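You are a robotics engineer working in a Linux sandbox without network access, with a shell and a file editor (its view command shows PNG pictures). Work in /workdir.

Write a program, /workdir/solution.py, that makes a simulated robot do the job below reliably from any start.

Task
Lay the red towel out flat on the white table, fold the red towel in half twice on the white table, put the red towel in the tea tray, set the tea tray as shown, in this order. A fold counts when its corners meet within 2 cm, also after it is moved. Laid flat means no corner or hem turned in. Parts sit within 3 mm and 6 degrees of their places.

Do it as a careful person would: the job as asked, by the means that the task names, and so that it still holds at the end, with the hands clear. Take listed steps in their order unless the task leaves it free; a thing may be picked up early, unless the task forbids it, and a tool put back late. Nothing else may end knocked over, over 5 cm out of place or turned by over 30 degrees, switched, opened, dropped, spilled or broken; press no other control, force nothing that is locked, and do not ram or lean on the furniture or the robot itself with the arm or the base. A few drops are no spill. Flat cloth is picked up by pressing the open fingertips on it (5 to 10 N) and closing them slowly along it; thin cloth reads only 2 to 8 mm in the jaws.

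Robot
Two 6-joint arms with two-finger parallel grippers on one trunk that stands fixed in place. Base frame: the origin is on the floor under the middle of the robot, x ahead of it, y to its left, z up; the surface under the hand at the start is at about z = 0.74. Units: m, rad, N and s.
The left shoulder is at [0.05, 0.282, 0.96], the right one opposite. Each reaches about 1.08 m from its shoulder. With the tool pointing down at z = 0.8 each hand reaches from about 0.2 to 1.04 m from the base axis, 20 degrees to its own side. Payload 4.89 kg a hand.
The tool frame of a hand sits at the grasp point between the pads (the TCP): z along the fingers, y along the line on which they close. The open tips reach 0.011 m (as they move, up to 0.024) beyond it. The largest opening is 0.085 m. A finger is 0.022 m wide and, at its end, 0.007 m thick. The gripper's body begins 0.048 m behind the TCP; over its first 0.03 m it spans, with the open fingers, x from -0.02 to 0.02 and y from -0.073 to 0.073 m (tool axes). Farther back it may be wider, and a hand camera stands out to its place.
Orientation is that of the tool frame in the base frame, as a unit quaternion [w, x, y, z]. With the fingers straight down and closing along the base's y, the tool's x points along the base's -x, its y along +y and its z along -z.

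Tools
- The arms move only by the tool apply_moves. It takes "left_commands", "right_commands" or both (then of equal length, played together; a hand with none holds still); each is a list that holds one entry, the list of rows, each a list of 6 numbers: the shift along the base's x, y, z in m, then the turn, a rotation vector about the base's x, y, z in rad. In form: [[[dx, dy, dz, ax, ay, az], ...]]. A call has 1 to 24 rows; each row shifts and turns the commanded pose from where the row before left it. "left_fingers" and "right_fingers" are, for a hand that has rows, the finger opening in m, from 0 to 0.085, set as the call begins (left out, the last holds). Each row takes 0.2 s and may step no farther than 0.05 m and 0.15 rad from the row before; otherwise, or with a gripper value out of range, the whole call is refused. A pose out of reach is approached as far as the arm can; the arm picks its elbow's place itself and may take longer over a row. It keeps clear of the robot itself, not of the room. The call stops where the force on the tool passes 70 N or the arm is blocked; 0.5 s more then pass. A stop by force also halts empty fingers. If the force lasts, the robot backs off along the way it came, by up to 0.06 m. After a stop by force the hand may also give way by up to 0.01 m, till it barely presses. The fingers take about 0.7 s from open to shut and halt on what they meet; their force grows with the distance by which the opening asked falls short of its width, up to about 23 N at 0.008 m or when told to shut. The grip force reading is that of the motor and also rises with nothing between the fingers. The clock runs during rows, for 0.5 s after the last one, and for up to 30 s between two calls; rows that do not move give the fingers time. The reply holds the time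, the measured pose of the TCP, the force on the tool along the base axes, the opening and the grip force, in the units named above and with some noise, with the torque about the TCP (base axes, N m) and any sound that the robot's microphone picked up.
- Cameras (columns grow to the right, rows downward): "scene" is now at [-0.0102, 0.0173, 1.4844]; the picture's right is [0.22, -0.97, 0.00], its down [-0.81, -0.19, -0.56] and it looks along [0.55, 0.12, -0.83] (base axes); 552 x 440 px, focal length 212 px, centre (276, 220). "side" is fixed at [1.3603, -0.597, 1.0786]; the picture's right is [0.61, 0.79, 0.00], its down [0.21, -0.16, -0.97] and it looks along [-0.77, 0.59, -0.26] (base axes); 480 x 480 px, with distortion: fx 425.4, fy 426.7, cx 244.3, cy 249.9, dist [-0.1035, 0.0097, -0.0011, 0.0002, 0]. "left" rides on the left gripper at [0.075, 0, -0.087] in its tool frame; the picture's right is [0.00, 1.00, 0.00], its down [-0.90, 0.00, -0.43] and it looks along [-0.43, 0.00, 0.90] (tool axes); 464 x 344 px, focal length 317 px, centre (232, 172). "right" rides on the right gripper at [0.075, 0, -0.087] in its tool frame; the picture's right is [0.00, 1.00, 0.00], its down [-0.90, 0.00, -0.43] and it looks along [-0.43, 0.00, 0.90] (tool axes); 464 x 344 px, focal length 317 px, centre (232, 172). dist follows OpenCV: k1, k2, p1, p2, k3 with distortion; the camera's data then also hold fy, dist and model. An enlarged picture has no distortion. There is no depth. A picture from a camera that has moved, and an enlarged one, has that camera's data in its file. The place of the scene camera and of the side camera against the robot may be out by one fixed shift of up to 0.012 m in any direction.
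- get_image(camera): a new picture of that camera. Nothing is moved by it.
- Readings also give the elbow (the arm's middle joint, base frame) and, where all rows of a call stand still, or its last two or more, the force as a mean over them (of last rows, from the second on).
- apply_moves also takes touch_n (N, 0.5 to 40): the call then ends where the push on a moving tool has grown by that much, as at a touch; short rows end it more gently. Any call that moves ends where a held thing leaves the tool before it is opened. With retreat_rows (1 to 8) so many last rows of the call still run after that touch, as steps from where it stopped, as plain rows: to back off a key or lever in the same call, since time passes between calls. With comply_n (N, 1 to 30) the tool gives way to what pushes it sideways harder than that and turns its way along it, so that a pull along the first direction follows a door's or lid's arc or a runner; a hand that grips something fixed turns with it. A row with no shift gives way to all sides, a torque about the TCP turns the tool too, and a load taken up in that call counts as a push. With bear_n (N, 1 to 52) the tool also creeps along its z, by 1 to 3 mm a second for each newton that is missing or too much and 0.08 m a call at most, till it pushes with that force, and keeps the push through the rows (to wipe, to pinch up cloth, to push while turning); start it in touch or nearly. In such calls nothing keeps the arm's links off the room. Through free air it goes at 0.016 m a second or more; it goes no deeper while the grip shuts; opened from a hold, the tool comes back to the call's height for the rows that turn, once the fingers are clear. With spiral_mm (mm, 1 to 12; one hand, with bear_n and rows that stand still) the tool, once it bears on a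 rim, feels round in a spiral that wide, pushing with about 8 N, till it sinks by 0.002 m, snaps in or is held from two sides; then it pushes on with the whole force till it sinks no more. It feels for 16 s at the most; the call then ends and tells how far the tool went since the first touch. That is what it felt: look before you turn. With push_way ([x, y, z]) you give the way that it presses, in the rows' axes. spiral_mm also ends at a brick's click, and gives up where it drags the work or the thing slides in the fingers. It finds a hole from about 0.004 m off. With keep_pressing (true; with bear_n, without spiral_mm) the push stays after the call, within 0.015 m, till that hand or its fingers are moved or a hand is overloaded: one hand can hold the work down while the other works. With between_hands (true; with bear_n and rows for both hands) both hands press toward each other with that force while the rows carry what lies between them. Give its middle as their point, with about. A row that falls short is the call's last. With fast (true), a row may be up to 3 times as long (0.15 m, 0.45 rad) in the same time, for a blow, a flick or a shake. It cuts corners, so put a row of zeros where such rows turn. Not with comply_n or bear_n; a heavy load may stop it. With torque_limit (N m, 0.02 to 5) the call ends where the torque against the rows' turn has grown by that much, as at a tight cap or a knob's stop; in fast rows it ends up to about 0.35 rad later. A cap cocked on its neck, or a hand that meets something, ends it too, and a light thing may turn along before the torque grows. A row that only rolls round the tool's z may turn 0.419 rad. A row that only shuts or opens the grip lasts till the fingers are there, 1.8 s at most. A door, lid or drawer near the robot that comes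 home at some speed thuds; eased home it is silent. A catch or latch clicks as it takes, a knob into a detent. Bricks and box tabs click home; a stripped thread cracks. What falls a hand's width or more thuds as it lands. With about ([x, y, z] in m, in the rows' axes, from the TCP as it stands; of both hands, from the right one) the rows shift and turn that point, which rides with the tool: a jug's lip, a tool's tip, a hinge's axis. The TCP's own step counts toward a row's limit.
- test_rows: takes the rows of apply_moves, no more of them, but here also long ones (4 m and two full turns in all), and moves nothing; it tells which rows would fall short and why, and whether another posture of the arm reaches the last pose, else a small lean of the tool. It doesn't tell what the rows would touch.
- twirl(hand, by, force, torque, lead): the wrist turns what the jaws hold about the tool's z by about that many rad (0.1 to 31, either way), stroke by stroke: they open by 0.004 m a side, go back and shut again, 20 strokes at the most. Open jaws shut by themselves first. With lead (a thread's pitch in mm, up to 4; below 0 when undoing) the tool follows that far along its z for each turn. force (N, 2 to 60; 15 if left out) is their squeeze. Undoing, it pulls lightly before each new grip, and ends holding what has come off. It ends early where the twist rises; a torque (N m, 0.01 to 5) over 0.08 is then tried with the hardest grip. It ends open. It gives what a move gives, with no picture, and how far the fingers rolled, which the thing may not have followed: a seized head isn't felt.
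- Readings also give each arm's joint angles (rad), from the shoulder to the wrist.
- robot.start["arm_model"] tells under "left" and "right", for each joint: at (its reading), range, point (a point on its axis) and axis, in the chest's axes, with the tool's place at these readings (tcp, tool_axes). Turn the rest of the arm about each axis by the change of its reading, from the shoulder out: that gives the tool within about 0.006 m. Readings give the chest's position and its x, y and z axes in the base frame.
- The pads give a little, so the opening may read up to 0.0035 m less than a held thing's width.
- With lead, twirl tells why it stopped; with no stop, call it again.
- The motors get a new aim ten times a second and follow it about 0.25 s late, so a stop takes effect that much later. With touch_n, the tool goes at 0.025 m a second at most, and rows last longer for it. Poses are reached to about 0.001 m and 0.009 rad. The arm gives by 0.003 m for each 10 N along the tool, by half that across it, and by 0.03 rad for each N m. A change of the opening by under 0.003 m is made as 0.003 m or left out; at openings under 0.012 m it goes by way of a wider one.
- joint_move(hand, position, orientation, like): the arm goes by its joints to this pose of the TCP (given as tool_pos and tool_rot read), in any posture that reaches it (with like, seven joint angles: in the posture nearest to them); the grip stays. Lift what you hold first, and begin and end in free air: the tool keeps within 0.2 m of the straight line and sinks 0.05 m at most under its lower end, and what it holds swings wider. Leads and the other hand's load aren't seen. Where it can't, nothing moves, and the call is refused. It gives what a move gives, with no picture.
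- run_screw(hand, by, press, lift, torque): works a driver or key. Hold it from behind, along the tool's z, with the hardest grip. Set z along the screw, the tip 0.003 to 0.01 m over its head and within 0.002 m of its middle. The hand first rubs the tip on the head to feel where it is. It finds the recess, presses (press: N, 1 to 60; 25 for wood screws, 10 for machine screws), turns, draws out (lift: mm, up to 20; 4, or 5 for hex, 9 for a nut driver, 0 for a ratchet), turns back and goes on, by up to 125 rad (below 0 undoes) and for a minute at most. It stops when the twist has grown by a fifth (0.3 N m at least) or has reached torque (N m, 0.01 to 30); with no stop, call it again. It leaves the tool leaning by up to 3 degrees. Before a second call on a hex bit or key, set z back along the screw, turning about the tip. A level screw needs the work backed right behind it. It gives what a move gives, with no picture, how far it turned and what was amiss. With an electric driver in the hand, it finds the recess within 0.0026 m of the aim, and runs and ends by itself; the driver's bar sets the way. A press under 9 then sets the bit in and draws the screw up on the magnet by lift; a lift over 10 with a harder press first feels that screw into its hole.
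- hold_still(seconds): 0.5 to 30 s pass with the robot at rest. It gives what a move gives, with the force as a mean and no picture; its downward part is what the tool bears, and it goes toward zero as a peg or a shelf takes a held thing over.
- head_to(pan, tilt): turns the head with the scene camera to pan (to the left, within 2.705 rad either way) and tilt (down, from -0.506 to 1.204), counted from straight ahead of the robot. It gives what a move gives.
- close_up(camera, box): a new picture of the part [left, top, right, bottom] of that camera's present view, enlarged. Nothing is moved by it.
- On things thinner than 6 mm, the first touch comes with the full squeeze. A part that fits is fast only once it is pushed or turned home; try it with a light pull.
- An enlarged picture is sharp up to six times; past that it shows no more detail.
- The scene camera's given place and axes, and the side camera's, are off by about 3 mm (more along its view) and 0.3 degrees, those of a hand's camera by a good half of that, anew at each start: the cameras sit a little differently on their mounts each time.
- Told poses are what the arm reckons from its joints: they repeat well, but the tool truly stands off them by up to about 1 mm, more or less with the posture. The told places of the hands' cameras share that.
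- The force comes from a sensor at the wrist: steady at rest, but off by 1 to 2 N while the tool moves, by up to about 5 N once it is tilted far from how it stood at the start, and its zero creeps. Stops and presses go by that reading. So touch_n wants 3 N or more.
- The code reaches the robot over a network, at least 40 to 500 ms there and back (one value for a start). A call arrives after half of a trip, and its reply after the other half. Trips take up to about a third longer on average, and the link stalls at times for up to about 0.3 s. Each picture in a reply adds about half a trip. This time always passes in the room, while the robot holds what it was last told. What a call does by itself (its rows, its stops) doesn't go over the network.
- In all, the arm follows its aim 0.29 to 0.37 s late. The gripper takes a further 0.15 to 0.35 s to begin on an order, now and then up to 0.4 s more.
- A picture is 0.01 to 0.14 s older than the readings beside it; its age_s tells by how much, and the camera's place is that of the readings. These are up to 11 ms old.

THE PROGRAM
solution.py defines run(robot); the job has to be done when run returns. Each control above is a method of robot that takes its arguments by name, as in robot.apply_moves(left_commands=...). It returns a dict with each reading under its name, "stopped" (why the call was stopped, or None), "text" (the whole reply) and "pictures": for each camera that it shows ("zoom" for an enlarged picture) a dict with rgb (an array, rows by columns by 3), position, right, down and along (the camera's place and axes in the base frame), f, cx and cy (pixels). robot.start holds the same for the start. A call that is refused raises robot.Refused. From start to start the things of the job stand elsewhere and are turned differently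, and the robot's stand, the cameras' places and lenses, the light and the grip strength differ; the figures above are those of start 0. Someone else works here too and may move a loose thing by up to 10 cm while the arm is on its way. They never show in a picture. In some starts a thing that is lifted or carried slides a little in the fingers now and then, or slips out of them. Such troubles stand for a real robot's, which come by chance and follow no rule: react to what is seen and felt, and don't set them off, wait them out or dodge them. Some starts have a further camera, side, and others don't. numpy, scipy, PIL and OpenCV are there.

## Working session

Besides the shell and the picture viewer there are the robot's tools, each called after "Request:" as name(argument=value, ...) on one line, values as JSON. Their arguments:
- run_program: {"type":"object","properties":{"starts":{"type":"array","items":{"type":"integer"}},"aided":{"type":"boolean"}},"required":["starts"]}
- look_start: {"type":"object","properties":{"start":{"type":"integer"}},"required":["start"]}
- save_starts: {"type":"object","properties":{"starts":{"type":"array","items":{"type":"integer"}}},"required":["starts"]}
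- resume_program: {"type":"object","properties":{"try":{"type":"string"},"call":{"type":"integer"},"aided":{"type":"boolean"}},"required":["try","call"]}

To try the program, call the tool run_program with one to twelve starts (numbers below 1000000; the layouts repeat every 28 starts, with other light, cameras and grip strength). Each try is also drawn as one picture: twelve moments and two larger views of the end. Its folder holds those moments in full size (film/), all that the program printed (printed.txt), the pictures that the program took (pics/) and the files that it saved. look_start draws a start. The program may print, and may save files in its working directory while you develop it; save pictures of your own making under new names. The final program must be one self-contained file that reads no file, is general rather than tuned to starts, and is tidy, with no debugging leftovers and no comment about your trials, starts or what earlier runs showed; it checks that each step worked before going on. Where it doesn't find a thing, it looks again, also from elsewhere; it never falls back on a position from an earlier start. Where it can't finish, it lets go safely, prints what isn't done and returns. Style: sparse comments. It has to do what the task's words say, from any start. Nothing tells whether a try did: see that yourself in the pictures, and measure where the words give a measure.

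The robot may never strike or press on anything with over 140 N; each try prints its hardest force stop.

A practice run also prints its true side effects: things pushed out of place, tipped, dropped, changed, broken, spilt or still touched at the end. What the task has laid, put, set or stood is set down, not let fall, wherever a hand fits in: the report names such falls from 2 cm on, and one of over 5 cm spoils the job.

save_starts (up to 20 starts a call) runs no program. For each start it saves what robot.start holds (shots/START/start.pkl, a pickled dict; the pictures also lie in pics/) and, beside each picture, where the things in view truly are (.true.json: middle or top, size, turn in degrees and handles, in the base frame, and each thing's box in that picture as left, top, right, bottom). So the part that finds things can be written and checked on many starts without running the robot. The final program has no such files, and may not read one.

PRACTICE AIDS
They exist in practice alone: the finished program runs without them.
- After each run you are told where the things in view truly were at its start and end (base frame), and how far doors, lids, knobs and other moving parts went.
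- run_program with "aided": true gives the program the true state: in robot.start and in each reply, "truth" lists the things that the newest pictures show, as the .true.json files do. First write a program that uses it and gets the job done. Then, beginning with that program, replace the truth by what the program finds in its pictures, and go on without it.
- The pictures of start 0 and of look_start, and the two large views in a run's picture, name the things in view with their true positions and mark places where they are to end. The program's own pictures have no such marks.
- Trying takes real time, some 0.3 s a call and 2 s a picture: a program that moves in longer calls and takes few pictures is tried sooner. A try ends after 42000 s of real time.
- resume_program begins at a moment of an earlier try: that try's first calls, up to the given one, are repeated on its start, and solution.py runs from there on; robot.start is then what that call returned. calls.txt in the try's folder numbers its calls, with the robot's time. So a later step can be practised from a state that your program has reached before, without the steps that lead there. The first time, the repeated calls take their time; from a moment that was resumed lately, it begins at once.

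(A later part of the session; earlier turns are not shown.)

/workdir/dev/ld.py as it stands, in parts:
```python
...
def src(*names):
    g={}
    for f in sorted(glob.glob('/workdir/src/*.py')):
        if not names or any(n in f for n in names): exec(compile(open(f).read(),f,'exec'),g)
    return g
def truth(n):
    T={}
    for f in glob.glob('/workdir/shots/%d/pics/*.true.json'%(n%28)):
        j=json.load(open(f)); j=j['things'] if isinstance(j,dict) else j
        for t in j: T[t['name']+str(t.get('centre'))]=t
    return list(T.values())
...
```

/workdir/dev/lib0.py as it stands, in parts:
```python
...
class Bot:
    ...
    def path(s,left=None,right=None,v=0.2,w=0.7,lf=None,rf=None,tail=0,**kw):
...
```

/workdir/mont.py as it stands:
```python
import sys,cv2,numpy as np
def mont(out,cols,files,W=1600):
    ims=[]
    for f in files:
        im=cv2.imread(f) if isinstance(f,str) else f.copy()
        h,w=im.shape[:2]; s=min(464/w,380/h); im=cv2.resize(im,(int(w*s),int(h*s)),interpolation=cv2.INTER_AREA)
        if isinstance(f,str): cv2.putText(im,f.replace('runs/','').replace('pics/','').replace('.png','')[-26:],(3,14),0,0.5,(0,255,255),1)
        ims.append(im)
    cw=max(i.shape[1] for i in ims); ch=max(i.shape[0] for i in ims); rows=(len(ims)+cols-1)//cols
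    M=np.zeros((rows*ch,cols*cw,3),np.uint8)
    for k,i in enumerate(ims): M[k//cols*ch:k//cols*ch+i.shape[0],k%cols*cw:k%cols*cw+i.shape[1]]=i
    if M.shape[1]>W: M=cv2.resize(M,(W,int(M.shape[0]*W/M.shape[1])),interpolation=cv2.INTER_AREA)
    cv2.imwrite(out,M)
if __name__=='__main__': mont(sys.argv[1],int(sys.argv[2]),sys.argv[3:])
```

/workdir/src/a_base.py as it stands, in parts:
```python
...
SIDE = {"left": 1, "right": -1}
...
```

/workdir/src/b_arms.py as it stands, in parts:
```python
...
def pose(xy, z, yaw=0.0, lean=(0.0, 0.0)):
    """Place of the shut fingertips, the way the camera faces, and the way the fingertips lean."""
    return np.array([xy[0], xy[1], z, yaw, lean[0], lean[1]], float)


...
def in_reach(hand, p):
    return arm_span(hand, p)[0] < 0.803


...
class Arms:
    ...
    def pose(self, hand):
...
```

```bash
cd /workdir && cat src/c_outline.py src/d_towel.py
```

```text
# ---------------------------------------------------------------- seeing the towel

LONG, SHORT = 0.455, 0.305
TOP = Grid((0.2, -0.5), (1.3, 0.5), 0.001)
Corner = namedtuple("Corner", "at inward angle")


def redness(view):
    r, g, b = np.moveaxis(cv2.GaussianBlur(view.rgb, (0, 0), 0.6), 2, 0)
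    return (r - g - 1.5 * abs(g - b)) / (r + 25) * (r > 45)


class Outline:
    """The towel's shape on the table; a later view overrides an earlier one where it sees."""

    def __init__(self, views, z=CLOTH_Z):
        self.views = list(views)
        points = TOP.points(z)
        self.red = np.zeros(points.shape[:2], np.float32)
        hems = np.zeros_like(self.red)
        self.seen = np.zeros(self.red.shape, bool)
        self.changed = 0.0
        for view in self.views:
            image = np.maximum(redness(view), 0)
            thin = cv2.morphologyEx(image, cv2.MORPH_TOPHAT, disc(3))
            sees, red = view.sees(points), view.sample(image, points)
            old, new = (self.filled(part > 0.24) & sees & self.seen for part in (self.red, red))
            self.changed = (old ^ new).sum() / max((old | new).sum(), 3000)
            self.red[sees], hems[sees] = red[sees], view.sample(thin, points)[sees]
            self.seen |= sees
        solid = self.largest(self.filled(cv2.morphologyEx(
            (self.red > 0.24).astype(np.uint8), cv2.MORPH_OPEN, disc(2))))
        near = cv2.dilate(solid.astype(np.uint8), disc(12)) > 0
        # The outer stripes are as white as the table; only a thin red hem bounds them.
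        self.mask = self.largest(self.filled(near & ((self.red > 0.24) | (hems > 0.045))))
        self.area = self.mask.sum() * TOP.step ** 2
        if self.area < 0.003:
            raise Trouble("the towel is not in sight")
        contours, _ = cv2.findContours(self.mask.astype(np.uint8), cv2.RETR_EXTERNAL,
                                       cv2.CHAIN_APPROX_NONE)
        self.cells = contours[0][:, 0, ::-1]
        self.rim = TOP.place(self.cells)
        self.middle = TOP.place(np.argwhere(self.mask).mean(0))

    @staticmethod
    def filled(mask):
        return cv2.morphologyEx(mask.astype(np.uint8), cv2.MORPH_CLOSE, disc(8)) > 0

    @staticmethod
    def largest(mask):
        labels, count = ndimage.label(mask)
        if not count:
            return mask
        return ndimage.binary_fill_holes(labels == np.bincount(labels[mask]).argmax())

    def corners(self, radius=35, widest=2.3):
        """Points of the rim with little cloth around them."""
        kernel = disc(radius).astype(np.float32)
        share = cv2.filter2D(self.mask.astype(np.float32), -1, kernel / kernel.sum())
        angles = 2 * np.pi * share[tuple(self.cells.T)]
        offsets = np.argwhere(kernel) - radius
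        found = []
        for k in np.argsort(angles):
            if angles[k] > widest:
                break
            if all(dist(self.rim[k], other.at) > 0.04 for other in found):
                around = tuple(np.clip(self.cells[k] + offsets, 0, np.array(self.mask.shape) - 1).T)
                if self.seen[around].mean() > 0.8:
                    found.append(Corner(self.rim[k], unit(offsets[self.mask[around]].mean(0)), angles[k]))
        return found

    def along_stripes(self, points, way):
        """The share of points where the stripes run the given way."""
        inner = cv2.erode(self.mask.astype(np.uint8), disc(4))
        across, along = (inner * ndimage.gaussian_filter(self.red, 1.5, order=order)
                         for order in ((1, 0), (0, 1)))
        ahead, aside = (TOP.at(cv2.blur((across * v[0] + along * v[1]) ** 2, (41, 41)), points)
                        for v in (way, left_of(way)))
        return float(np.mean((aside > 3.5 * ahead) & (TOP.at(self.mask, points) > 0.5)))

    def frame(self):
        """The corners of the straight-sided figure that fits the rim, from near right anticlockwise."""
        box = cv2.boxPoints(cv2.minAreaRect(self.rim.astype(np.float32))).astype(float)
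        box = np.array(sorted(box, key=lambda p: bearing(p - box.mean(0))))
        lines = []
        for a, b in zip(box, np.roll(box, -1, 0)):
            way = unit(b - a)
            along, off = (self.rim - a) @ way / dist(a, b), (self.rim - a) @ left_of(way)
            side = self.rim[(abs(along - 0.5) < 0.42) & (off < 0.035)]
            if len(side) < 20:
                return box
            line = cv2.fitLine(side.astype(np.float32) * 500, cv2.DIST_HUBER, 0, 0.01, 0.001).ravel()
            lines.append((left_of(line[:2]), left_of(line[:2]) @ line[2:] / 500))
        return np.array([np.linalg.solve([m, n], [p, q])
                         for (m, p), (n, q) in zip(lines[-1:] + lines, lines)], float)

    def dents(self, frame):
        """For each corner of the frame, how far the cloth falls short of the frame's sides around it."""
        gap = cv2.distanceTransform((~self.mask).astype(np.uint8), cv2.DIST_L2, 5) * TOP.step
        return np.array([max(TOP.at(gap, np.linspace(frame[k], (frame[k] + frame[j % 4]) / 2, 80)).max()
                             for j in (k - 1, k + 1)) for k in range(4)])


# ---------------------------------------------------------------- handling the towel

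PINCH = 0.042  # opening for a corner
INSET = 0.034  # from a corner to the place where it is pinched
HELD = 0.0014  # least opening with cloth in the jaws
# Height of the hand and its distance from the free end, as shares of the trailing length.
DRAPE = [(1.07, 0.0), (1.0, 0.0), (0.9, 0.2), (0.7, 0.48), (0.5, 0.69), (0.3, 0.85), (0.15, 0.93), (0.0, 1.0)]


def drape(end, way, length, drag):
    """Poses that lower hanging cloth so that its free end is trailed and never pushed."""
    return [shifted(end, -way * (length * (1 - out) + drag * up), length * up) for up, out in DRAPE]


def table_edge(view):
    """The y of the table's right edge."""
    grid = Grid((0.66, -0.5), (0.95, 0.0), 0.002)
    points = grid.points(TABLE_Z)
    rgb = view.sample(view.rgb, points)
    white = (rgb.max(2) - rgb.min(2) < 0.12 * rgb.max(2)) & (rgb.min(2) > 60) & view.sees(points)
    white = ndimage.binary_opening(white, np.ones((5, 3)))
    rows = white.any(1)
    if rows.mean() < 0.3:
        raise Trouble("the table is not in sight")
    return float(np.percentile(grid.y[white[rows].argmax(1)], 25))


class Towel:
    def __init__(self, arms):
        self.arms = arms
        self.mid = None  # y of the middle of the spread towel
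        self.near = 0.68  # x from where on the table is free

    def park(self):
        return pose((0.6, 0.27), 1.09)

    def survey(self):
        y = -0.06 if self.mid is None else self.mid
        self.arms.travel({"left": self.park(), "right": pose((0.65, y), 1.14, lean=(0.2, 0))},
                         0.9, fingers=OPEN, rest=1)
        view = self.arms.look("right")
        if self.mid is None:
            self.mid = table_edge(view) + LONG / 2 + 0.015
        return Outline([view])

    def inspect(self, shape):
        """A sharper outline, each hand looking down on its own side."""
        spots = {}
        for hand in HANDS:
            y = self.mid + SIDE[hand] * 0.165
            spots[hand] = pose((min(shape.middle[0] - 0.02, 0.82), y), 1.02, -SIDE[hand] * np.pi / 2,
                               (0.2, SIDE[hand] * 0.1))
        self.arms.travel(spots, 0.9, fingers=OPEN, rest=1)
        return Outline(shape.views + [self.arms.look(hand) for hand in HANDS])

    def touch_pose(self, hand, at, facing):
        """A pose with both fingertips level on the cloth, closing across the way it faces."""
        crowded = hand == "left" and at[1] > self.mid + 0.1
        liked = np.array([0.0, 0.25 if crowded else 0.0])
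        options = []
        for swerve in (0, -0.2, 0.2, -0.45, 0.45, -0.8, 0.8):
            for flip in (0, -np.pi, np.pi, -2 * np.pi, 2 * np.pi):
                yaw = bearing(facing) + swerve + flip
                for lean in np.arange(-0.45, 0.46, 0.05):
                    p = pose(at, CLOTH_Z, yaw, lean * heading(yaw))
                    options.append((dist(p[4:], liked) + 1.5 * abs(swerve) + 0.4 * abs(np.sin(flip / 2)), p))
        options.sort(key=lambda option: option[0])
        for _, p in options:
            if can_roll(hand, p) and in_reach(hand, p):
                return p
        return eased(hand, next(p for _, p in options if can_roll(hand, p)))

    def pinch(self, spots, opening, newtons):
        """Pinch up the cloth at each spot; tells which hands hold some."""
        arms = self.arms
        short_by = 0.013 * (opening / OPEN) ** 2
        arms.move({hand: [shifted(p, z=0.04), shifted(p, z=0.003 - short_by)]
                   for hand, p in spots.items()}, speed=0.12, fingers=opening)
        arms.grip(spots, opening, 4, bear_n=newtons)
        arms.grip(spots, 0.0, 4, bear_n=newtons)
        arms.play({hand: [[0, 0, 0.012, 0, 0, 0]] * 2 for hand in spots})
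        return [hand for hand in spots if arms.width(hand) > HELD + 0.0004]

    def take(self, corners, shape, opening=0.05, inset=0.034):
        """Take a corner in each of the given hands."""
        corners = dict(corners)

        def spots():
            return {hand: self.touch_pose(hand, c.at + inset * c.inward, c.inward)
                    for hand, c in corners.items()}

        for _ in range(3):
            self.arms.travel({hand: shifted(p, z=0.12) for hand, p in spots().items()},
                             0.88, fingers=OPEN, rest=1)
            for hand, expected in corners.items():
                close = Outline(shape.views + [self.arms.look(hand)])
                near = [c for c in close.corners(widest=3.0) if dist(c.at, expected.at) < 0.05]
                if not near:
                    raise Trouble("a corner is not where it was")
                corners[hand] = min(near, key=lambda c: c.angle + 20 * dist(c.at, expected.at))
            for hand in self.pinch(spots(), opening, 8):
                del corners[hand]
            if not corners:
                return
            self.arms.grip(corners, opening, 2)
            opening, inset = opening + 0.008, inset + 0.005
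        raise Trouble("a corner could not be pinched")

    def holding(self, hands):
        if any(self.arms.width(hand) < HELD for hand in hands):
            raise Trouble("the towel slipped out of the fingers")

    def carry(self, paths, speed=0.15, **options):
        self.arms.move(paths, speed, **options)
        self.holding(paths)

    def stretch(self, x, z, yaws, most):
        """Lift the towel in both hands and draw it taut; tells the gap between the hands."""
        arms = self.arms
        gap = min(dist(arms.pose("left")[:3], arms.pose("right")[:3]), most) - 0.015
        left = self.mid + 0.2
        self.carry({"left": pose((x, left), z, yaws["left"], (0, 0.15)),
                    "right": pose((x, left - gap), z, yaws["right"])}, rest=2)
        taut = arms.feel("right", shifted(arms.pose("right"), (gap - most) * Y), 3.0)
        self.holding(HANDS)
        return dist(*(arms.pose(hand)[:2] for hand in HANDS)) - 0.006 * taut

    def set_down(self, hands, opening):
        """Let go of pinched cloth, smoothing it with the opening fingertips."""
        self.arms.grip(hands, 0.0, 3, bear_n=4)
        self.arms.grip(hands, opening, 4, bear_n=4)
        self.arms.shift(hands, z=0.07)

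    def lay_by_hem(self, way):
        """Lay the towel out by the hem in the hands, which ends far (way 1) or near (way -1)."""
        margin = INSET * np.sqrt(0.5)
        x = self.near + (margin if way < 0 else SHORT + 0.01 - margin)

        def ends(gap):
            return {hand: shifted(self.touch_pose(
                hand, (x, self.mid + LONG / 2 - margin - gap * (hand == "right")), (-way, -SIDE[hand])), z=0.004)
                for hand in HANDS}

        most = LONG - 2 * margin + 0.005
        gap = self.stretch(0.88 if way < 0 else self.near + 0.06, CLOTH_Z + SHORT + 0.02,
                           {hand: p[3] for hand, p in ends(most).items()}, most)
        paths = {hand: drape(p, way * X, SHORT - margin, 0.04) for hand, p in ends(gap).items()}
        self.carry({hand: path[0] for hand, path in paths.items()}, rest=3)
        self.carry(paths, 0.13)
        self.set_down(HANDS, PINCH + 0.012)

    def left_view(self):
        self.arms.travel({"left": pose((0.77, self.mid + 0.14), 1.07, -np.pi / 2, (0.1, 0.08))},
                         0.9, fingers=OPEN, rest=1)
        return Outline([self.arms.look("left")])

    def best_hem(self, shape, corners):
        """Two corners with a long hem lying on top between them, and the side that the hem is on."""
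        best, best_score = None, 0.45
        for left in corners:
            for right in corners:
                length, way = dist(left.at, right.at), unit(left.at - right.at)
                if not 0.36 < length < LONG + 0.03 or way[1] < 0.5 or max(left.at[0], right.at[0]) > 1.04:
                    continue
                line = np.linspace(right.at, left.at, 21)[3:-2]
                for side in (1, -1):
                    inward = side * left_of(way)
                    bare = np.mean(TOP.at(shape.mask, line - 0.04 * inward) < 0.5)
                    score = min(shape.along_stripes(line + 0.035 * inward, way), bare + 0.45)
                    score -= sum(0.25 * max(0.0, c.angle - 1.7) for c in (left, right)) + 1.5 * max(0, 0.43 - length)
                    if score > best_score:
                        best, best_score = ({"left": left, "right": right}, side), score
        return best

    def open_out(self, shape, hint):
        """From a heap: take a corner, then the one opposite, till a long hem lies bare."""
        arms = self.arms
        tips = shape.corners(widest=3.0)
        self.take({"right": min(tips, key=lambda c: c.angle - 6 * dist(c.at, shape.middle)
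                                + 12 * max(0, c.at[0] - 0.95, c.at[1] - 0.1, self.mid - 0.23 - c.at[1])
                                - (hint is not None and dist(c.at, hint) < 0.06))}, shape)
        path = drape(pose((0.70, self.mid - 0.45), CLOTH_Z, 0.8), unit((-0.2, -1)), 0.51, 0.12)[:5]
        self.carry({"right": [shifted(arms.pose("right"), z=0.2), path[0]]}, 0.22, rest=3)
        self.carry({"right": path}, 0.18)
        shape, tried = self.left_view(), None
        for _ in range(3):
            held = arms.pose("right")[:2]
            tips = [c for c in shape.corners(widest=2.7) if c.at[1] > held[1] + 0.15]
            if not tips:
                break
            self.take({"left": max(tips, key=lambda c: dist(c.at, held) - 0.04 * c.angle
                                   - 0.1 * (tried is not None and dist(c.at, tried) < 0.08))}, shape)
            gap = self.stretch(0.88, CLOTH_Z + 0.28, {"left": -np.pi / 2, "right": np.pi / 2}, 0.48)
            end = np.array([self.near + 0.05, self.mid + 0.21])
            ends = {"left": pose(end, CLOTH_Z + 0.01, -np.pi / 2, (0, 0.2)),
                    "right": pose(end - gap * Y, CLOTH_Z + 0.02, np.pi / 2)}
            self.carry({hand: drape(p, -X, 0.24, 0.04) for hand, p in ends.items()})
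            arms.grip(["left"], 0.05, 3)
            tried = end if gap < 0.47 else None
            shape = self.left_view()
            in_hand = Corner(ends["right"][:2] - 0.025 * Y, Y, 0.0)
            hem = self.best_hem(shape, [c for c in shape.corners(widest=2.6)
                                        if dist(c.at, in_hand.at) > 0.12] + [in_hand])
            if hem:
                corners, way = hem
                if corners["right"] is in_hand:
                    del corners["right"]
                else:
                    arms.grip(["right"], 0.05, 3)
                self.take(corners, shape, PINCH + 0.008, INSET + 0.003)
                return self.lay_by_hem(way)
        raise Trouble("no long hem came to lie bare")

    def flat_frame(self, shape):
        """The corners of the towel, if it lies flat."""
        frame = shape.frame()
        sides = np.linalg.norm(frame - np.roll(frame, -1, 0), axis=1)
        full = sides[0::2].min() > SHORT - 0.012 and sides[1::2].min() > LONG - 0.015
        return frame if full and shape.dents(frame).max() < 0.008 else None

    def let_go(self):
        """Bring whatever cloth is held down to the table and open the hands."""
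        arms = self.arms
        hands = [hand for hand in HANDS if HELD < arms.width(hand) < 0.016]
        for hand in set(HANDS) - set(hands):
            arms.travel({hand: pose((0.6, 0.3 * SIDE[hand]), 1.09)}, 0.9, fingers=OPEN)
        if not hands:
            return None
        gap = min(dist(*(arms.pose(hand)[:2] for hand in HANDS)), 0.4) if len(hands) == 2 else 0.0
        paths = {}
        for hand in hands:
            here = arms.pose(hand)
            end = pose((self.near + 0.06, self.mid + SIDE[hand] * gap / 2), CLOTH_Z + 0.01, here[3])
            paths[hand] = [shifted(here, z=0.03)] + drape(end, -X, 0.26, 0.0)
        arms.move(paths, 0.18)
        arms.grip(hands, 0.05, 3)
        return arms.pose(hands[0])[:2]

    def lay_flat(self):
        hint = None
        for _ in range(ROUNDS):
            try:
                shape = self.survey()
                if shape.area > 0.85 * LONG * SHORT:
                    shape = self.inspect(shape)
                    frame = self.flat_frame(shape)
                    if frame is not None:
                        return frame
                hem = self.best_hem(shape, shape.corners(widest=2.6))
                if hem:
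                    self.take(hem[0], shape, PINCH, INSET)
                    self.lay_by_hem(hem[1])
                else:
                    self.open_out(shape, hint)
                hint = None
            except Trouble as trouble:
                print("Trying again:", trouble)
                hint = self.let_go()
        raise Trouble("the towel does not lie flat")
```

```bash
cd /workdir && cat mk.sh dev/hook.py dev/r1.py dev/mock.py lg.py om.sh dev/ld.py; ls runs | tail -30
```

```text
#!/bin/bash
# mk.sh [dev run file]: build solution.py
if [ -n "$1" ]; then cat src/*.py dev/hook.py "$@" > solution.py; else cat src/*.py > solution.py; fi
python3 -m py_compile solution.py && python3 -m pyflakes solution.py 2>/dev/null | head


# ======== development hook
import time as _t, pickle as _pk, functools as _ft, traceback as _tb
_LOG=open('log.txt','w'); _T0=_t.time(); _S={'n':0,'truth':None,'calls':0,'depth':0}
def log(*a): print('[%4d c%d t%d]'%(_t.time()-_T0,_S['calls'],_S.get('time',0)),*a,file=_LOG,flush=True)
def _f(v):
    if isinstance(v,Corner): return 'C(%.3f,%.3f in%.2f a%d)'%(*v.at,bearing(v.inward),np.degrees(v.angle))
    if isinstance(v,Outline): return 'O(%.3f)'%(v.area/0.135)
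    if isinstance(v,dict): return '{'+', '.join('%s:%s'%(str(k)[0],_f(x)) for k,x in v.items())+'}'
    if isinstance(v,np.ndarray): return str(np.round(v,3).tolist()) if v.size<13 else 'arr'
    if isinstance(v,(list,tuple)): return '['+', '.join(_f(x) for x in v)+']'
    if isinstance(v,float): return '%.4g'%v
    return str(v)[:60]
def _towel():
    for t in _S['truth'] or []:
        if t['name']=='red towel': return t
_call=Arms.call
def _c(self,tool,**a):
    r=_call(self,tool,**a); _S['calls']+=1; _S['time']=self.now['time']; _S['arms']=self
    if r.get('truth'): _S['truth']=r['truth']
    if r.get('stopped') and 'as much as was asked' not in r['stopped']: log('   stop:',r['stopped'][:110])
    return r
Arms.call=_c
def _wrap(cls,name,args=True,truth=False,width=False,side=False):
    f=getattr(cls,name)
    @_ft.wraps(f)
    def w(self,*a,**k):
        if args: log('>',name,*[_f(x) for x in a])
        try: r=f(self,*a,**k)
        except Trouble as e:
            log('!',name,e); raise
        arms=_S.get('arms')
        if side and SIDECAM and 'side' in arms.robot.start.get('pictures',{'side':1}):
            try: arms.call('get_image',camera='side')
            except Trouble: pass
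        t=_towel()
        if r is not None or truth or width:
            log('<',name,_f(r) if r is not None else '', 'w %.4f %.4f'%(arms.width('left'),arms.width('right')) if width else '', 'TRUE %s top %s open %s'%(t['own_corners'],t['top_z'],t['lies_open']) if truth and t else '')
        return r
    setattr(cls,name,w)
SIDECAM=False
_oi=Outline.__init__
def _o(self,*a,**k):
    _oi(self,*a,**k)
    P=TOP.points(CLOTH_Z)[::2,::2]; im=np.zeros(P.shape,np.uint8)
    for v in self.views:
        s=v.sees(P); im[s]=np.clip(v.sample(v.rgb,P)[s][:,::-1],0,255)
    im[tuple((self.cells//2).T)]=(0,255,0)
    c=lambda p:tuple(int(round(a)) for a in ((np.array(p[:2])-TOP.low)/TOP.step/2)[::-1])
    t=_towel()
    for i,m in enumerate(t['own_corners'] if t else []): cv2.circle(im,c(m),3,[(0,0,0),(255,0,0),(255,0,255),(0,200,255)][i],-1)
    x0=0.22 if self.middle[0]<0.6 else 0.6
    (a,b),(d,e)=c((x0,-0.38)),c((x0+0.5,0.28)); im=np.ascontiguousarray(im[b:e,a:d][::-1,::-1])
    cv2.putText(im,'c%d v%d %.2f/%s ch%.2f'%(_S['calls'],len(self.views),self.area/0.135,t and t['lies_open'],self.changed),(3,14),0,0.45,(0,255,255),1)
    _S['n']+=1; cv2.imwrite('o_%03d_%s.png'%(_S['n'],len(self.views)),im)
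Outline.__init__=_o
for _n in ('survey','inspect','left_view'): _wrap(Towel,_n,args=False,truth=True)
for _n in ('take','open_out','lay_by_hem','let_go'): _wrap(Towel,_n)
_wrap(Towel,'pinch',width=True); _wrap(Towel,'stretch',args=False,truth=True,side=True,width=True)
_wrap(Towel,'best_hem',args=False)
_ff=Towel.flat_frame
def _ff2(self,shape):
    r=_ff(self,shape); fr=shape.frame()
    log('FLAT' if r is not None else 'notflat','sides',_f(np.linalg.norm(fr-np.roll(fr,-1,0),axis=1)),'dents',_f(shape.dents(fr)*1000//1))
    return r
Towel.flat_frame=_ff2
ROUNDS=4; SIDECAM=False
def run(robot):
    global PINCH,INSET
    k=int(np.asarray(robot.start['pictures']['scene']['rgb']).sum())%3
    PINCH,INSET=[(0.036,0.031),(0.043,0.035),(0.05,0.04)][k]; log('PARAM',PINCH,INSET)
    arms=Arms(robot); t=Towel(arms)
    ff=Towel.flat_frame
    Towel.flat_frame=lambda s,o:(ff(s,o),None)[1]
    try: t.lay_flat()
    except Trouble as e: log('END',e)
    t.flat_frame(t.inspect(t.survey()))
import numpy as np, cv2, pickle, os, sys, runpy
from scipy.spatial.transform import Rotation as Rot
class Mock:
    class Refused(Exception): pass
    def __init__(s,rect=(0.68,0.98,-0.265,0.185)):
        s.start=pickle.load(open('/workdir/shots/0/start.pkl','rb')); s.rect=rect; s.t=0
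        s.p={h:np.array(s.start[h+'_tool_pos']) for h in('left','right')}
        s.R={h:Rot.from_quat(np.roll(s.start[h+'_tool_rot'],-1)) for h in s.p}; s.w={h:0.085 for h in s.p}; s.yaw={h:0. for h in s.p}; s.held=0.003
    def st(s):
        d={'time':s.t,'stopped':None,'text':''}
        for h in s.p:
            d.update({h+'_tool_pos':s.p[h].tolist(),h+'_tool_rot':np.roll(s.R[h].as_quat(),1).tolist(),h+'_grip_width':max(s.w[h],s.held),h+'_contact_force':[0,0,0],h+'_grasp_force':20,h+'_joint angles':[0,0,0,0,0,0,s.yaw[h]*(1 if h=='left' else -1)]})
        return d
    def apply_moves(s,**a):
        n=set()
        for h in s.p:
            if h+'_commands' in a:
                rows=np.array(a[h+'_commands'][0]); n.add(len(rows)); assert 0<len(rows)<=24
                assert np.linalg.norm(rows[:,:3],axis=1).max()<=0.05 and np.linalg.norm(rows[:,3:],axis=1).max()<=0.15,rows
                if 'touch_n' in a: rows=rows[:max(1,len(rows)//4)]
                for r in rows: s.p[h]=s.p[h]+r[:3]; s.yaw[h]-=r[3:]@s.R[h].as_matrix()[:,2]; s.R[h]=Rot.from_rotvec(r[3:])*s.R[h]
                s.w[h]=a.get(h+'_fingers',s.w[h]); assert 0<=s.w[h]<=0.085
        assert len(n)==1; s.t+=0.2*n.pop()+0.6
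        d=s.st()
        if 'touch_n' in a: d['stopped']='touch'
        return d
    def hold_still(s,seconds): s.t+=seconds; return s.st()
    def get_image(s,camera):
        if camera not in s.p: return {'pictures':{}}
        R=s.R[camera].as_matrix(); o=s.p[camera]+R@[0.075,0,-0.087]; A=np.array([[0,1,0],[-.903,0,-.43],[-.43,0,.903]])@R.T
        v,u=np.mgrid[0:688,0:928]/2+.25; d=np.stack([(u-232)/317,(v-172)/317,np.ones_like(u)],-1)@A; P=o+d*((0.742-o[2])/d[...,2:])
        im=np.full(P.shape,200.); im[P[...,1]<-0.28]=(190,140,80); x0,x1,y0,y1=s.rect
        m=(P[...,0]>x0)&(P[...,0]<x1)&(P[...,1]>y0)&(P[...,1]<y1); im[m]=(190,70,70)
        im[m&((P[...,0]-x0-0.003)%0.048<0.006)]=220
        return {'pictures':{camera:dict(rgb=cv2.resize(im,(464,344),interpolation=cv2.INTER_AREA).astype(np.uint8),position=o,right=A[0],down=A[1],along=A[2],f=317,cx=232,cy=172)}}
if __name__=='__main__':
    os.makedirs('/tmp/mock',exist_ok=True); os.chdir('/tmp/mock'); os.system('rm -f *.png')
    g=runpy.run_path('/workdir/solution.py')
    if len(sys.argv)>1: globals().update(g); exec(sys.argv[1])
    else: g['run'](Mock())
    print(open('log.txt').read()[-1500:])
import sys,re
for f in sys.argv[1:]:
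    print('##',f)
    for l in open(f if f.endswith('txt') else f+'/log.txt'):
        if re.search(r'> pinch|> take|stop: stopped in row \d+ \(\w+ hand\): (the push|touch)|! (open_out|lay_by_hem)',l): continue
        l=re.sub(r'^\[ *\d+ ','[',l).replace(', ',',').replace('; the commanded pose is now the measured one','').replace('0.','.').replace('  ',' ')
        l=re.sub(r',\.74[0-4]\]',']',l)
        print(l.rstrip()[:230])
#!/bin/bash
# om.sh cols files... : montage of small outline drawings
python3 - "$@" <<'PY'
import sys,cv2,numpy as np,re
cols=int(sys.argv[1]); ims=[]
for f in sys.argv[2:]:
    im=cv2.imread(f)
    if im.shape[0]>260: s=250/im.shape[0]; im=cv2.resize(im,None,fx=s,fy=s,interpolation=cv2.INTER_AREA)
    b=np.zeros((250,336,3),np.uint8); im=im[:250,:336]; b[:im.shape[0],:im.shape[1]]=im
    cv2.putText(b,re.sub(r'runs/|pics/|start|\.png','',f),(3,244),0,0.45,(0,255,255),1); ims.append(b)
while len(ims)%cols: ims.append(np.zeros_like(ims[0]))
cv2.imwrite('v/m1.png',np.vstack([np.hstack(ims[i:i+cols]) for i in range(0,len(ims),cols)]))
PY
import json,glob,cv2,numpy as np,sys
sys.path.insert(0,'/workdir')
from mont import mont
def pic(f):
    j=json.load(open(f[:-4]+'.json')); j['rgb']=cv2.imread(f)[...,::-1]; return j
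def src(*names):
    g={}
    for f in sorted(glob.glob('/workdir/src/*.py')):
        if not names or any(n in f for n in names): exec(compile(open(f).read(),f,'exec'),g)
    return g
def truth(n):
    T={}
    for f in glob.glob('/workdir/shots/%d/pics/*.true.json'%(n%28)):
        j=json.load(open(f)); j=j['things'] if isinstance(j,dict) else j
        for t in j: T[t['name']+str(t.get('centre'))]=t
    return list(T.values())
def draw(g,o,box=None,marks=(),label=''):
    TOP=g['TOP']; P=TOP.points(0.742); im=np.zeros(P.shape,np.uint8)
    for v in o.views:
        s=v.sees(P); im[s]=np.clip(v.sample(v.rgb,P)[s][:,::-1],0,255)
    im[tuple(o.cells.T)]=(0,255,0)
    c=lambda p:tuple(int(round(a)) for a in ((np.array(p[:2])-TOP.low)/TOP.step)[::-1])
    for k in o.corners():
        cv2.line(im,c(k.at),c(k.at+0.028*k.inward),(255,0,0),2); cv2.putText(im,'%d'%np.degrees(k.angle),c(k.at),0,0.5,(255,0,0),1)
    for m in marks: cv2.circle(im,c(m),4,(0,0,0),1)
    (a,b),(d,e)=c(box[0] if box else (0.62,-0.35)),c(box[1] if box else (1.1,0.27))
    im=np.ascontiguousarray(im[b:e,a:d][::-1,::-1]); cv2.putText(im,label,(3,16),0,0.6,(0,255,255),2)
    return im
025_start0
026_start0
027_start0
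028_start0
029_start0
030_start0
030_start14
030_start19
030_start2
030_start3
030_start5
031_start0
031_start2
031_start3
031_start5
032_start0
032_start2
032_start3
033_start0
033_start2
033_start3
034_start0
034_start1
034_start10
034_start13
034_start2
034_start4
034_start5
034_start6
034_start8
```

```bash
cd /workdir && python3 lg.py runs/034_start0 runs/034_start1 runs/034_start4 | cut -c1-200 | head -90; python3 lg.py runs/033_start3 | cut -c1-200 | head -50
```

```text
## runs/034_start0
[c0 t0] PARAM .043 .035
[c2 t2] < survey O(.201) TRUE [[.955,-.044],[1.036,-.049],[.87,-.022,.755],[.772,-.105]] top .814 open .17
[c2 t2] > open_out O(.201) None
[c8 t18] < pinch [right] w .0852 .0032
[c12 t30] < left_view O(.374) TRUE [[.742,-.053],[.878,-.007],[.699,-.31,.773],[.728,-.298,.992]] top 1.016 open .27
[c18 t45] < pinch [left] w .0028 .0032
[c20 t55] < stretch .4811 w .0028 .0032 TRUE [[.868,.005,.792],[.877,.169,1.048],[.863,-.181,.819],[.884,-.349,1.018]] top 1.048 open .2
[c24 t65] < left_view O(.465) TRUE [[.919,.009],[.73,.154],[.891,-.177],[.732,-.339,.757]] top .788 open .45
[c24 t65] < best_hem [{l:C(.919,.010 in-2.88 a89),r:C(.730,-.338 in1.57 a0)},1]
[c30 t79] < pinch [left] w .0024 .0032
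[c30 t79] > lay_by_hem 1
[c32 t85] < stretch .3667 w .0024 .0032 TRUE [[.77,.172,1.086],[.7,.181,.812],[.739,-.264,.831],[.76,-.233,1.062]] top 1.088 open .16
[c39 t103] < survey O(.941) TRUE [[.999,.193,.751],[.688,.187],[.77,-.232],[.993,-.229]] top .771 open .87
[c42 t107] < inspect O(.923) TRUE [[.999,.193,.751],[.688,.187],[.77,-.232],[.993,-.229]] top .771 open .87
[c42 t107] notflat sides [.305,.412,.312,.393] dents [21.0,9.0,3.0,4.0]
[c42 t107] < best_hem [{l:C(.996,.203 in-2.08 a85),r:C(.994,-.226 in2.10 a73)},1]
[c49 t125] < pinch [left,right] w .0024 .0044
[c49 t125] > lay_by_hem 1
[c51 t131] < stretch .3592 w .0024 .0044 TRUE [[.765,.186,1.08],[.701,.177,.813],[.749,-.228,.841],[.743,-.23,1.069]] top 1.087 open .16
[c58 t148] < survey O(.896) TRUE [[.995,.191,.749],[.688,.173],[.773,-.257],[.98,-.235]] top .771 open .83
[c61 t152] < inspect O(.878) TRUE [[.995,.191,.749],[.688,.173],[.773,-.257],[.98,-.235]] top .771 open .83
[c61 t152] notflat sides [.273,.399,.314,.406] dents [21.0,8.0,4.0,4.0]
[c61 t152] < best_hem [{l:C(.992,.200 in-2.04 a83),r:C(.983,-.230 in1.80 a69)},1]
[c68 t172] < pinch [left,right] w .0024 .0044
[c68 t172] > lay_by_hem 1
[c70 t177] < stretch .3581 w .0024 .0044 TRUE [[.769,.167,1.07],[.709,.16,.812],[.745,-.222,.858],[.745,-.235,1.067]] top 1.092 open .13
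[c77 t195] < survey O(.848) TRUE [[1.003,.18],[.688,.166],[.795,-.235],[.981,-.231]] top .771 open .77
[c77 t195] < best_hem [{l:C(.999,.181 in-2.32 a91),r:C(1.003,-.238 in2.10 a64)},1]
[c84 t215] < pinch [left,right] w .0024 .0036
[c84 t215] > lay_by_hem 1
[c86 t222] < stretch .3655 w .0028 .0036 TRUE [[.769,.178,1.079],[.688,.179,.814],[.807,-.244,.824],[.764,-.229,1.066]] top 1.093 open .12
[c91 t234] END the towel does not lie flat
[c93 t239] < survey O(.889) TRUE [[.996,.192,.751],[.688,.171],[.785,-.241],[.985,-.223]] top .773 open .82
[c96 t243] < inspect O(.874) TRUE [[.996,.192,.751],[.688,.171],[.785,-.241],[.985,-.223]] top .773 open .82
[c96 t243] notflat sides [.257,.425,.314,.393] dents [15.0,5.0,4.0,3.0]
## runs/034_start1
[c0 t0] PARAM .036 .031
[c2 t2] < survey O(.197) TRUE [[.955,-.044],[1.036,-.049],[.87,-.022,.755],[.772,-.105]] top .814 open .17
[c2 t2] > open_out O(.197) None
[c8 t16] < pinch [right] w .0851 .0037
[c12 t28] < left_view O(.398) TRUE [[.781,-.049],[.877,-.023],[.761,-.303,.783],[.725,-.29,.999]] top 1.016 open .24
[c18 t43] < pinch [left] w .0030 .0037
[c20 t52] < stretch .4391 w .0030 .0037 TRUE [[.91,.03,.774],[.889,.187,1.016],[.851,-.127,.838],[.878,-.308,1.024]] top 1.053 open .19
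[c24 t62] < left_view O(.686) TRUE [[.969,.049],[.7,.207],[.851,-.116],[.729,-.292,.764]] top .781 open .64
[c24 t62] < best_hem [{l:C(.970,.051 in-2.89 a91),r:C(.730,-.292 in1.57 a0)},1]
[c30 t74] < pinch [left] w .0022 .0037
[c30 t74] > lay_by_hem 1
[c32 t80] < stretch .3735 w .0022 .0037 TRUE [[.771,.169,1.073],[.727,.179,.814],[.778,-.216,.839],[.755,-.237,1.068]] top 1.085 open .16
[c39 t97] < survey O(.910) TRUE [[1.002,.187,.752],[.695,.193],[.767,-.214],[.996,-.223]] top .767 open .85
[c42 t101] < inspect O(.896) TRUE [[1.002,.187,.752],[.695,.193],[.767,-.214],[.996,-.223]] top .767 open .85
[c42 t101] notflat sides [.283,.4,.315,.408] dents [17.0,5.0,4.0,9.0]
[c42 t101] < best_hem [{l:C(1.004,.198 in-2.30 a70),r:C(.991,-.223 in2.23 a73)},1]
[c49 t114] < pinch [left,right] w .0022 .0037
[c49 t114] > lay_by_hem 1
[c51 t120] < stretch .3731 w .0019 .0037 TRUE [[.767,.164,1.07],[.717,.186,.822],[.735,-.214,.832],[.75,-.24,1.055]] top 1.078 open .17
[c58 t137] < survey O(.886) TRUE [[.997,.195,.752],[.688,.169],[.777,-.238],[1.014,-.221]] top .772 open .83
[c61 t141] < inspect O(.875) TRUE [[.997,.195,.752],[.688,.169],[.777,-.238],[1.014,-.221]] top .772 open .83
[c61 t141] notflat sides [.272,.4,.306,.414] dents [9.0,8.0,8.0,8.0]
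[c61 t141] < best_hem [{l:C(.999,.206 in-2.20 a66),r:C(1.015,-.219 in2.30 a66)},1]
[c68 t158] < pinch [left,right] w .0019 .0056
[c68 t158] > lay_by_hem 1
[c70 t164] < stretch .3738 w .0019 .0056 TRUE [[.77,.174,1.064],[.718,.155,.808],[.74,-.262,.859],[.753,-.236,1.046]] top 1.082 open .13
[c77 t181] < survey O(.867) TRUE [[1.004,.184,.75],[.694,.167],[.776,-.255],[1.005,-.224]] top .769 open .81
[c77 t181] < best_hem [{l:C(.695,.165 in-.74 a97),r:C(.775,-.268 in1.62 a86)},-1]
[c84 t193] < pinch [left,right] w .0019 .0033
[c84 t193] > lay_by_hem -1
[c86 t198] < stretch .383 w .0015 .0033 TRUE [[.923,.168,.787],[.869,.16,1.032],[.854,-.245,1.06],[.865,-.258,.808]] top 1.079 open .11
[c91 t210] END the towel does not lie flat
[c93 t213] < survey O(.912) TRUE [[.984,.176,.75],[.709,.17],[.678,-.247],[.945,-.25,.745]] top .768 open .87
[c96 t217] < inspect O(.902) TRUE [[.984,.176,.75],[.709,.17],[.678,-.247],[.945,-.25,.745]] top .768 open .87
[c96 t217] notflat sides [.293,.414,.297,.42] dents [13.0,24.0,2.0,14.0]
## runs/034_start4
[c0 t0] PARAM .05 .04
[c2 t2] < survey O(.195) TRUE [[.955,-.044],[1.036,-.049],[.87,-.022,.755],[.772,-.105]] top .814 open .17
[c2 t2] > open_out O(.195) None
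[c8 t14] < pinch [right] w .0851 .0029
[c12 t27] < left_view O(.347) TRUE [[.758,-.05],[.895,.04],[.694,-.297,.779],[.721,-.292,1.0]] top 1.02 open .26
[c18 t39] < pinch [left] w .0029 .0029
[c20 t47] < stretch .4802 w .0029 .0029 TRUE [[.892,.011,.8],[.876,.161,1.051],[.854,-.203,.813],[.875,-.349,1.027]] top 1.051 open .19
[c24 t57] < left_view O(.555) TRUE [[.938,.012],[.675,.163],[.893,-.194],[.724,-.339,.766]] top .786 open .53
[c24 t57] < best_hem [{l:C(.935,.013 in-2.84 a92),r:C(.730,-.339 in1.57 a0)},1]
[c30 t74] < pinch [left] w .0029 .0029
[c30 t74] > lay_by_hem 1
[c32 t80] < stretch .3608 w .0029 .0029 TRUE [[.777,.176,1.082],[.718,.186,.815],[.722,-.26,.842],[.755,-.233,1.071]] top 1.09 open .18
[c39 t97] < survey O(.938) TRUE [[1.001,.189,.748],[.698,.196],[.71,-.26],[.964,-.235]] top .765 open .89
[c42 t102] < inspect O(.950) TRUE [[1.001,.189,.748],[.698,.196],[.71,-.26],[.964,-.235]] top .765 open .89
[c42 t102] notflat sides [.279,.412,.318,.453] dents [11.0,14.0,8.0,12.0]
[c42 t102] < best_hem [{l:C(.697,.196 in-.93 a94),r:C(.712,-.261 in.96 a90)},-1]
[c49 t120] < pinch [left,right] w .0020 .0024
## runs/033_start3
[c2 t2] < survey O(.200) TRUE [[.955,-.044],[1.036,-.049],[.87,-.022,.755],[.772,-.105]] top .814 open .17
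[c2 t2] > open_out O(.200)
[c8 t13] < pinch [right] w .0853 .0020
[c12 t25] < left_view O(.334) TRUE [[.806,-.043],[.853,-.008,.745],[.702,-.238,.766],[.733,-.3,.983]] top 1.004 open .24
[c18 t36] < pinch [left] w .0020 .0020
[c21 t48] < stretch .5302 w .0016 .0020 TRUE [[.856,-.011,.787],[.885,.144,.99],[.851,-.189,.848],[.882,-.394,1.001]] top 1.037 open .19
[c22 t53] > let_go
[c28 t69] < survey O(.343) TRUE [[.912,.073],[.717,.0],[.921,-.083,.77],[.711,-.169]] top .799 open .31
[c28 t69] > open_out O(.343)
[c34 t85] < pinch [right] w .0853 .0040
[c38 t98] < left_view O(.487) TRUE [[.787,-.113],[.731,.074],[.79,-.247],[.725,-.288,1.003]] top 1.007 open .31
[c44 t109] < pinch [left] w .0020 .0036
[c47 t120] < stretch .5295 w .0020 .0036 TRUE [[.91,-.017,.805],[.901,.157,.993],[.884,-.21,.81],[.873,-.393,1.01]] top 1.033 open .19
[c51 t129] < left_view O(.529) TRUE [[.93,-.035],[.662,.108],[.897,-.242],[.724,-.393,.76]] top .783 open .52
[c57 t145] < pinch [left] w .0024 .0036
[c57 t145] > lay_by_hem 1
[c59 t152]  stop: stopped in row 7 (right hand): the force on the tool changed by as much as was asked; the commanded pose now l
[c60 t152] < stretch .4093 w .0024 .0036 TRUE [[.76,.179,1.06],[.704,.179,.798],[.79,-.234,.796],[.75,-.267,1.047]] top 1.073 open .12
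[c67 t169] < survey O(1.011) TRUE [[1.0,.184,.745],[.691,.173],[.717,-.283],[1.003,-.262]] top .756 open .96
[c70 t173] < inspect O(1.013) TRUE [[1.0,.184,.745],[.691,.173],[.717,-.283],[1.003,-.262]] top .756 open .96
[c77 t190] < pinch [left,right] w .0016 .0027
[c77 t190] > lay_by_hem -1
[c79 t196]  stop: stopped in row 4 (right hand): the force on the tool changed by as much as was asked; the commanded pose now l
[c80 t196] < stretch .4225 w .0016 .0027 TRUE [[.9,.171,.783],[.873,.15,1.032],[.86,-.285,1.07],[.895,-.278,.788]] top 1.07 open .11
[c87 t212] < survey O(1.034) TRUE [[.985,.187,.745],[.683,.163],[.676,-.271,.746],[.989,-.266,.748]] top .755 open .96
[c90 t216] < inspect O(1.032) TRUE [[.985,.187,.745],[.683,.163],[.676,-.271,.746],[.989,-.266,.748]] top .755 open .96
[c97 t229]  stop: stopped in row 2 (right hand): the held thing left the tool
[c97 t229] ! pinch stopped in row 2 (right hand): the held thing left the tool
[c97 t229] ! take stopped in row 2 (right hand): the held thing left the tool
[c97 t229] > let_go
[c101 t243] END the towel does not lie flat
[c103 t246] < survey O(.432) TRUE [[.711,.081],[.977,-.054,.768],[.748,-.155],[1.063,-.152,.746]] top .793 open .4
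[c106 t250] < inspect O(.447) TRUE [[.711,.081],[.977,-.054,.768],[.748,-.155],[1.063,-.152,.746]] top .793 open .4
```

```bash
cd /workdir && cat > /tmp/q.py <<'EOF'
import sys; sys.path.insert(0,'/workdir/dev')
from ld import *
g=src(); globals().update(g)
for hand,ys in (('left',(0.12,0.17)),('right',(-0.25,-0.30))):
  for y in ys:
    for lean in (-0.3,-0.15,0,0.15,0.3):
        xs=[x for x in np.arange(0.8,1.15,0.005) if in_reach(hand,pose((x,y),0.742,-SIDE[hand]*np.pi/2,(0,lean)))]
        print(hand,y,lean,round(max(xs),3),end=' | ')
    print()
for n in range(28):
    T=truth(n)
    P=[(t['name'][:12],np.round(t.get('centre',t.get('middle',[0,0]))[:2],3).tolist()) for t in T if any(k in t['name'] for k in ('glass','holder','shaker'))]
    if n==0: print([t for t in T if 'towel' in t['name']][0])
    print(n,max(p[1][0] for p in P) if P else None,end='; ')
EOF
python3 /tmp/q.py; cat dev/e8.py | head -70
```

```text
left 0.12 -0.3 0.94 | left 0.12 -0.15 0.93 | left 0.12 0 0.92 | left 0.12 0.15 0.905 | left 0.12 0.3 0.885 | 
left 0.17 -0.3 0.955 | left 0.17 -0.15 0.945 | left 0.17 0 0.935 | left 0.17 0.15 0.92 | left 0.17 0.3 0.91 | 
right -0.25 -0.3 0.935 | right -0.25 -0.15 0.945 | right -0.25 0 0.955 | right -0.25 0.15 0.96 | right -0.25 0.3 0.965 | 
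right -0.3 -0.3 0.95 | right -0.3 -0.15 0.955 | right -0.3 0 0.96 | right -0.3 0.15 0.965 | right -0.3 0.3 0.97 | 
{'name': 'red towel', 'centre': [0.93, -0.049, 0.768], 'corners': [[0.776, -0.079, 0.751], [0.772, -0.105, 0.743], [1.036, -0.049, 0.741], [0.984, 0.007, 0.753]], 'top_z': 0.814, 'own_corners': [[0.955, -0.044, 0.741], [1.036, -0.049, 0.741], [0.87, -0.022, 0.755], [0.772, -0.105, 0.743]], 'lies_open': 0.17, 'box': [0, 206, 68, 293]}
0 0.591; 1 0.519; 2 0.523; 3 0.633; 4 0.518; 5 0.519; 6 0.542; 7 0.575; 8 0.605; 9 0.547; 10 0.572; 11 0.553; 12 0.544; 13 0.534; 14 0.538; 15 0.514; 16 0.552; 17 0.591; 18 0.518; 19 0.55; 20 0.534; 21 0.54; 22 0.537; 23 0.533; 24 0.528; 25 0.539; 26 0.526; 27 0.529; def run(robot):
    b=Bot(robot); b.pic('right')
    xm=0.832; yl,yr=0.172,-0.232
    b.go(right=([xm,yr,0.86],ori(1.57)),left=([xm,yl,0.9],ori(-1.57,0,0.1)),rf=0.04,lf=0.04,v=0.25)
    b.pinch({'right':([xm,yr],ori(1.57)),'left':([xm,yl],ori(-1.57,0,0.1))},w=0.04,N=8)
    assert min(b.st['left_grip_width'],b.st['right_grip_width'])>0.001
    def P(L,**kw): b.path(left=[([x,yl+0.002,z],ori(-1.57,t,0.1)) for x,z,t in L],right=[([x,yr-0.002,z],ori(1.57,t)) for x,z,t in L],**kw)
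    P([(xm,0.88,0),(0.93,0.95,0.35)],v=0.12,tail=3)
    b.show('left');b.show('right');b.pic('side');b.pic('right')
    P([(0.90,0.905,0.4),(0.84,0.84,0.5),(0.78,0.795,0.6),(0.73,0.775,0.6)],v=0.12)
    b.show('left');b.show('right');b.pic('side');b.pic('right')
    b.grip({'left':0.018,'right':0.018},3)
    P([(0.70,0.815,0.6)],v=0.1)
    b.pic('side')
    b.top(0.74)
```

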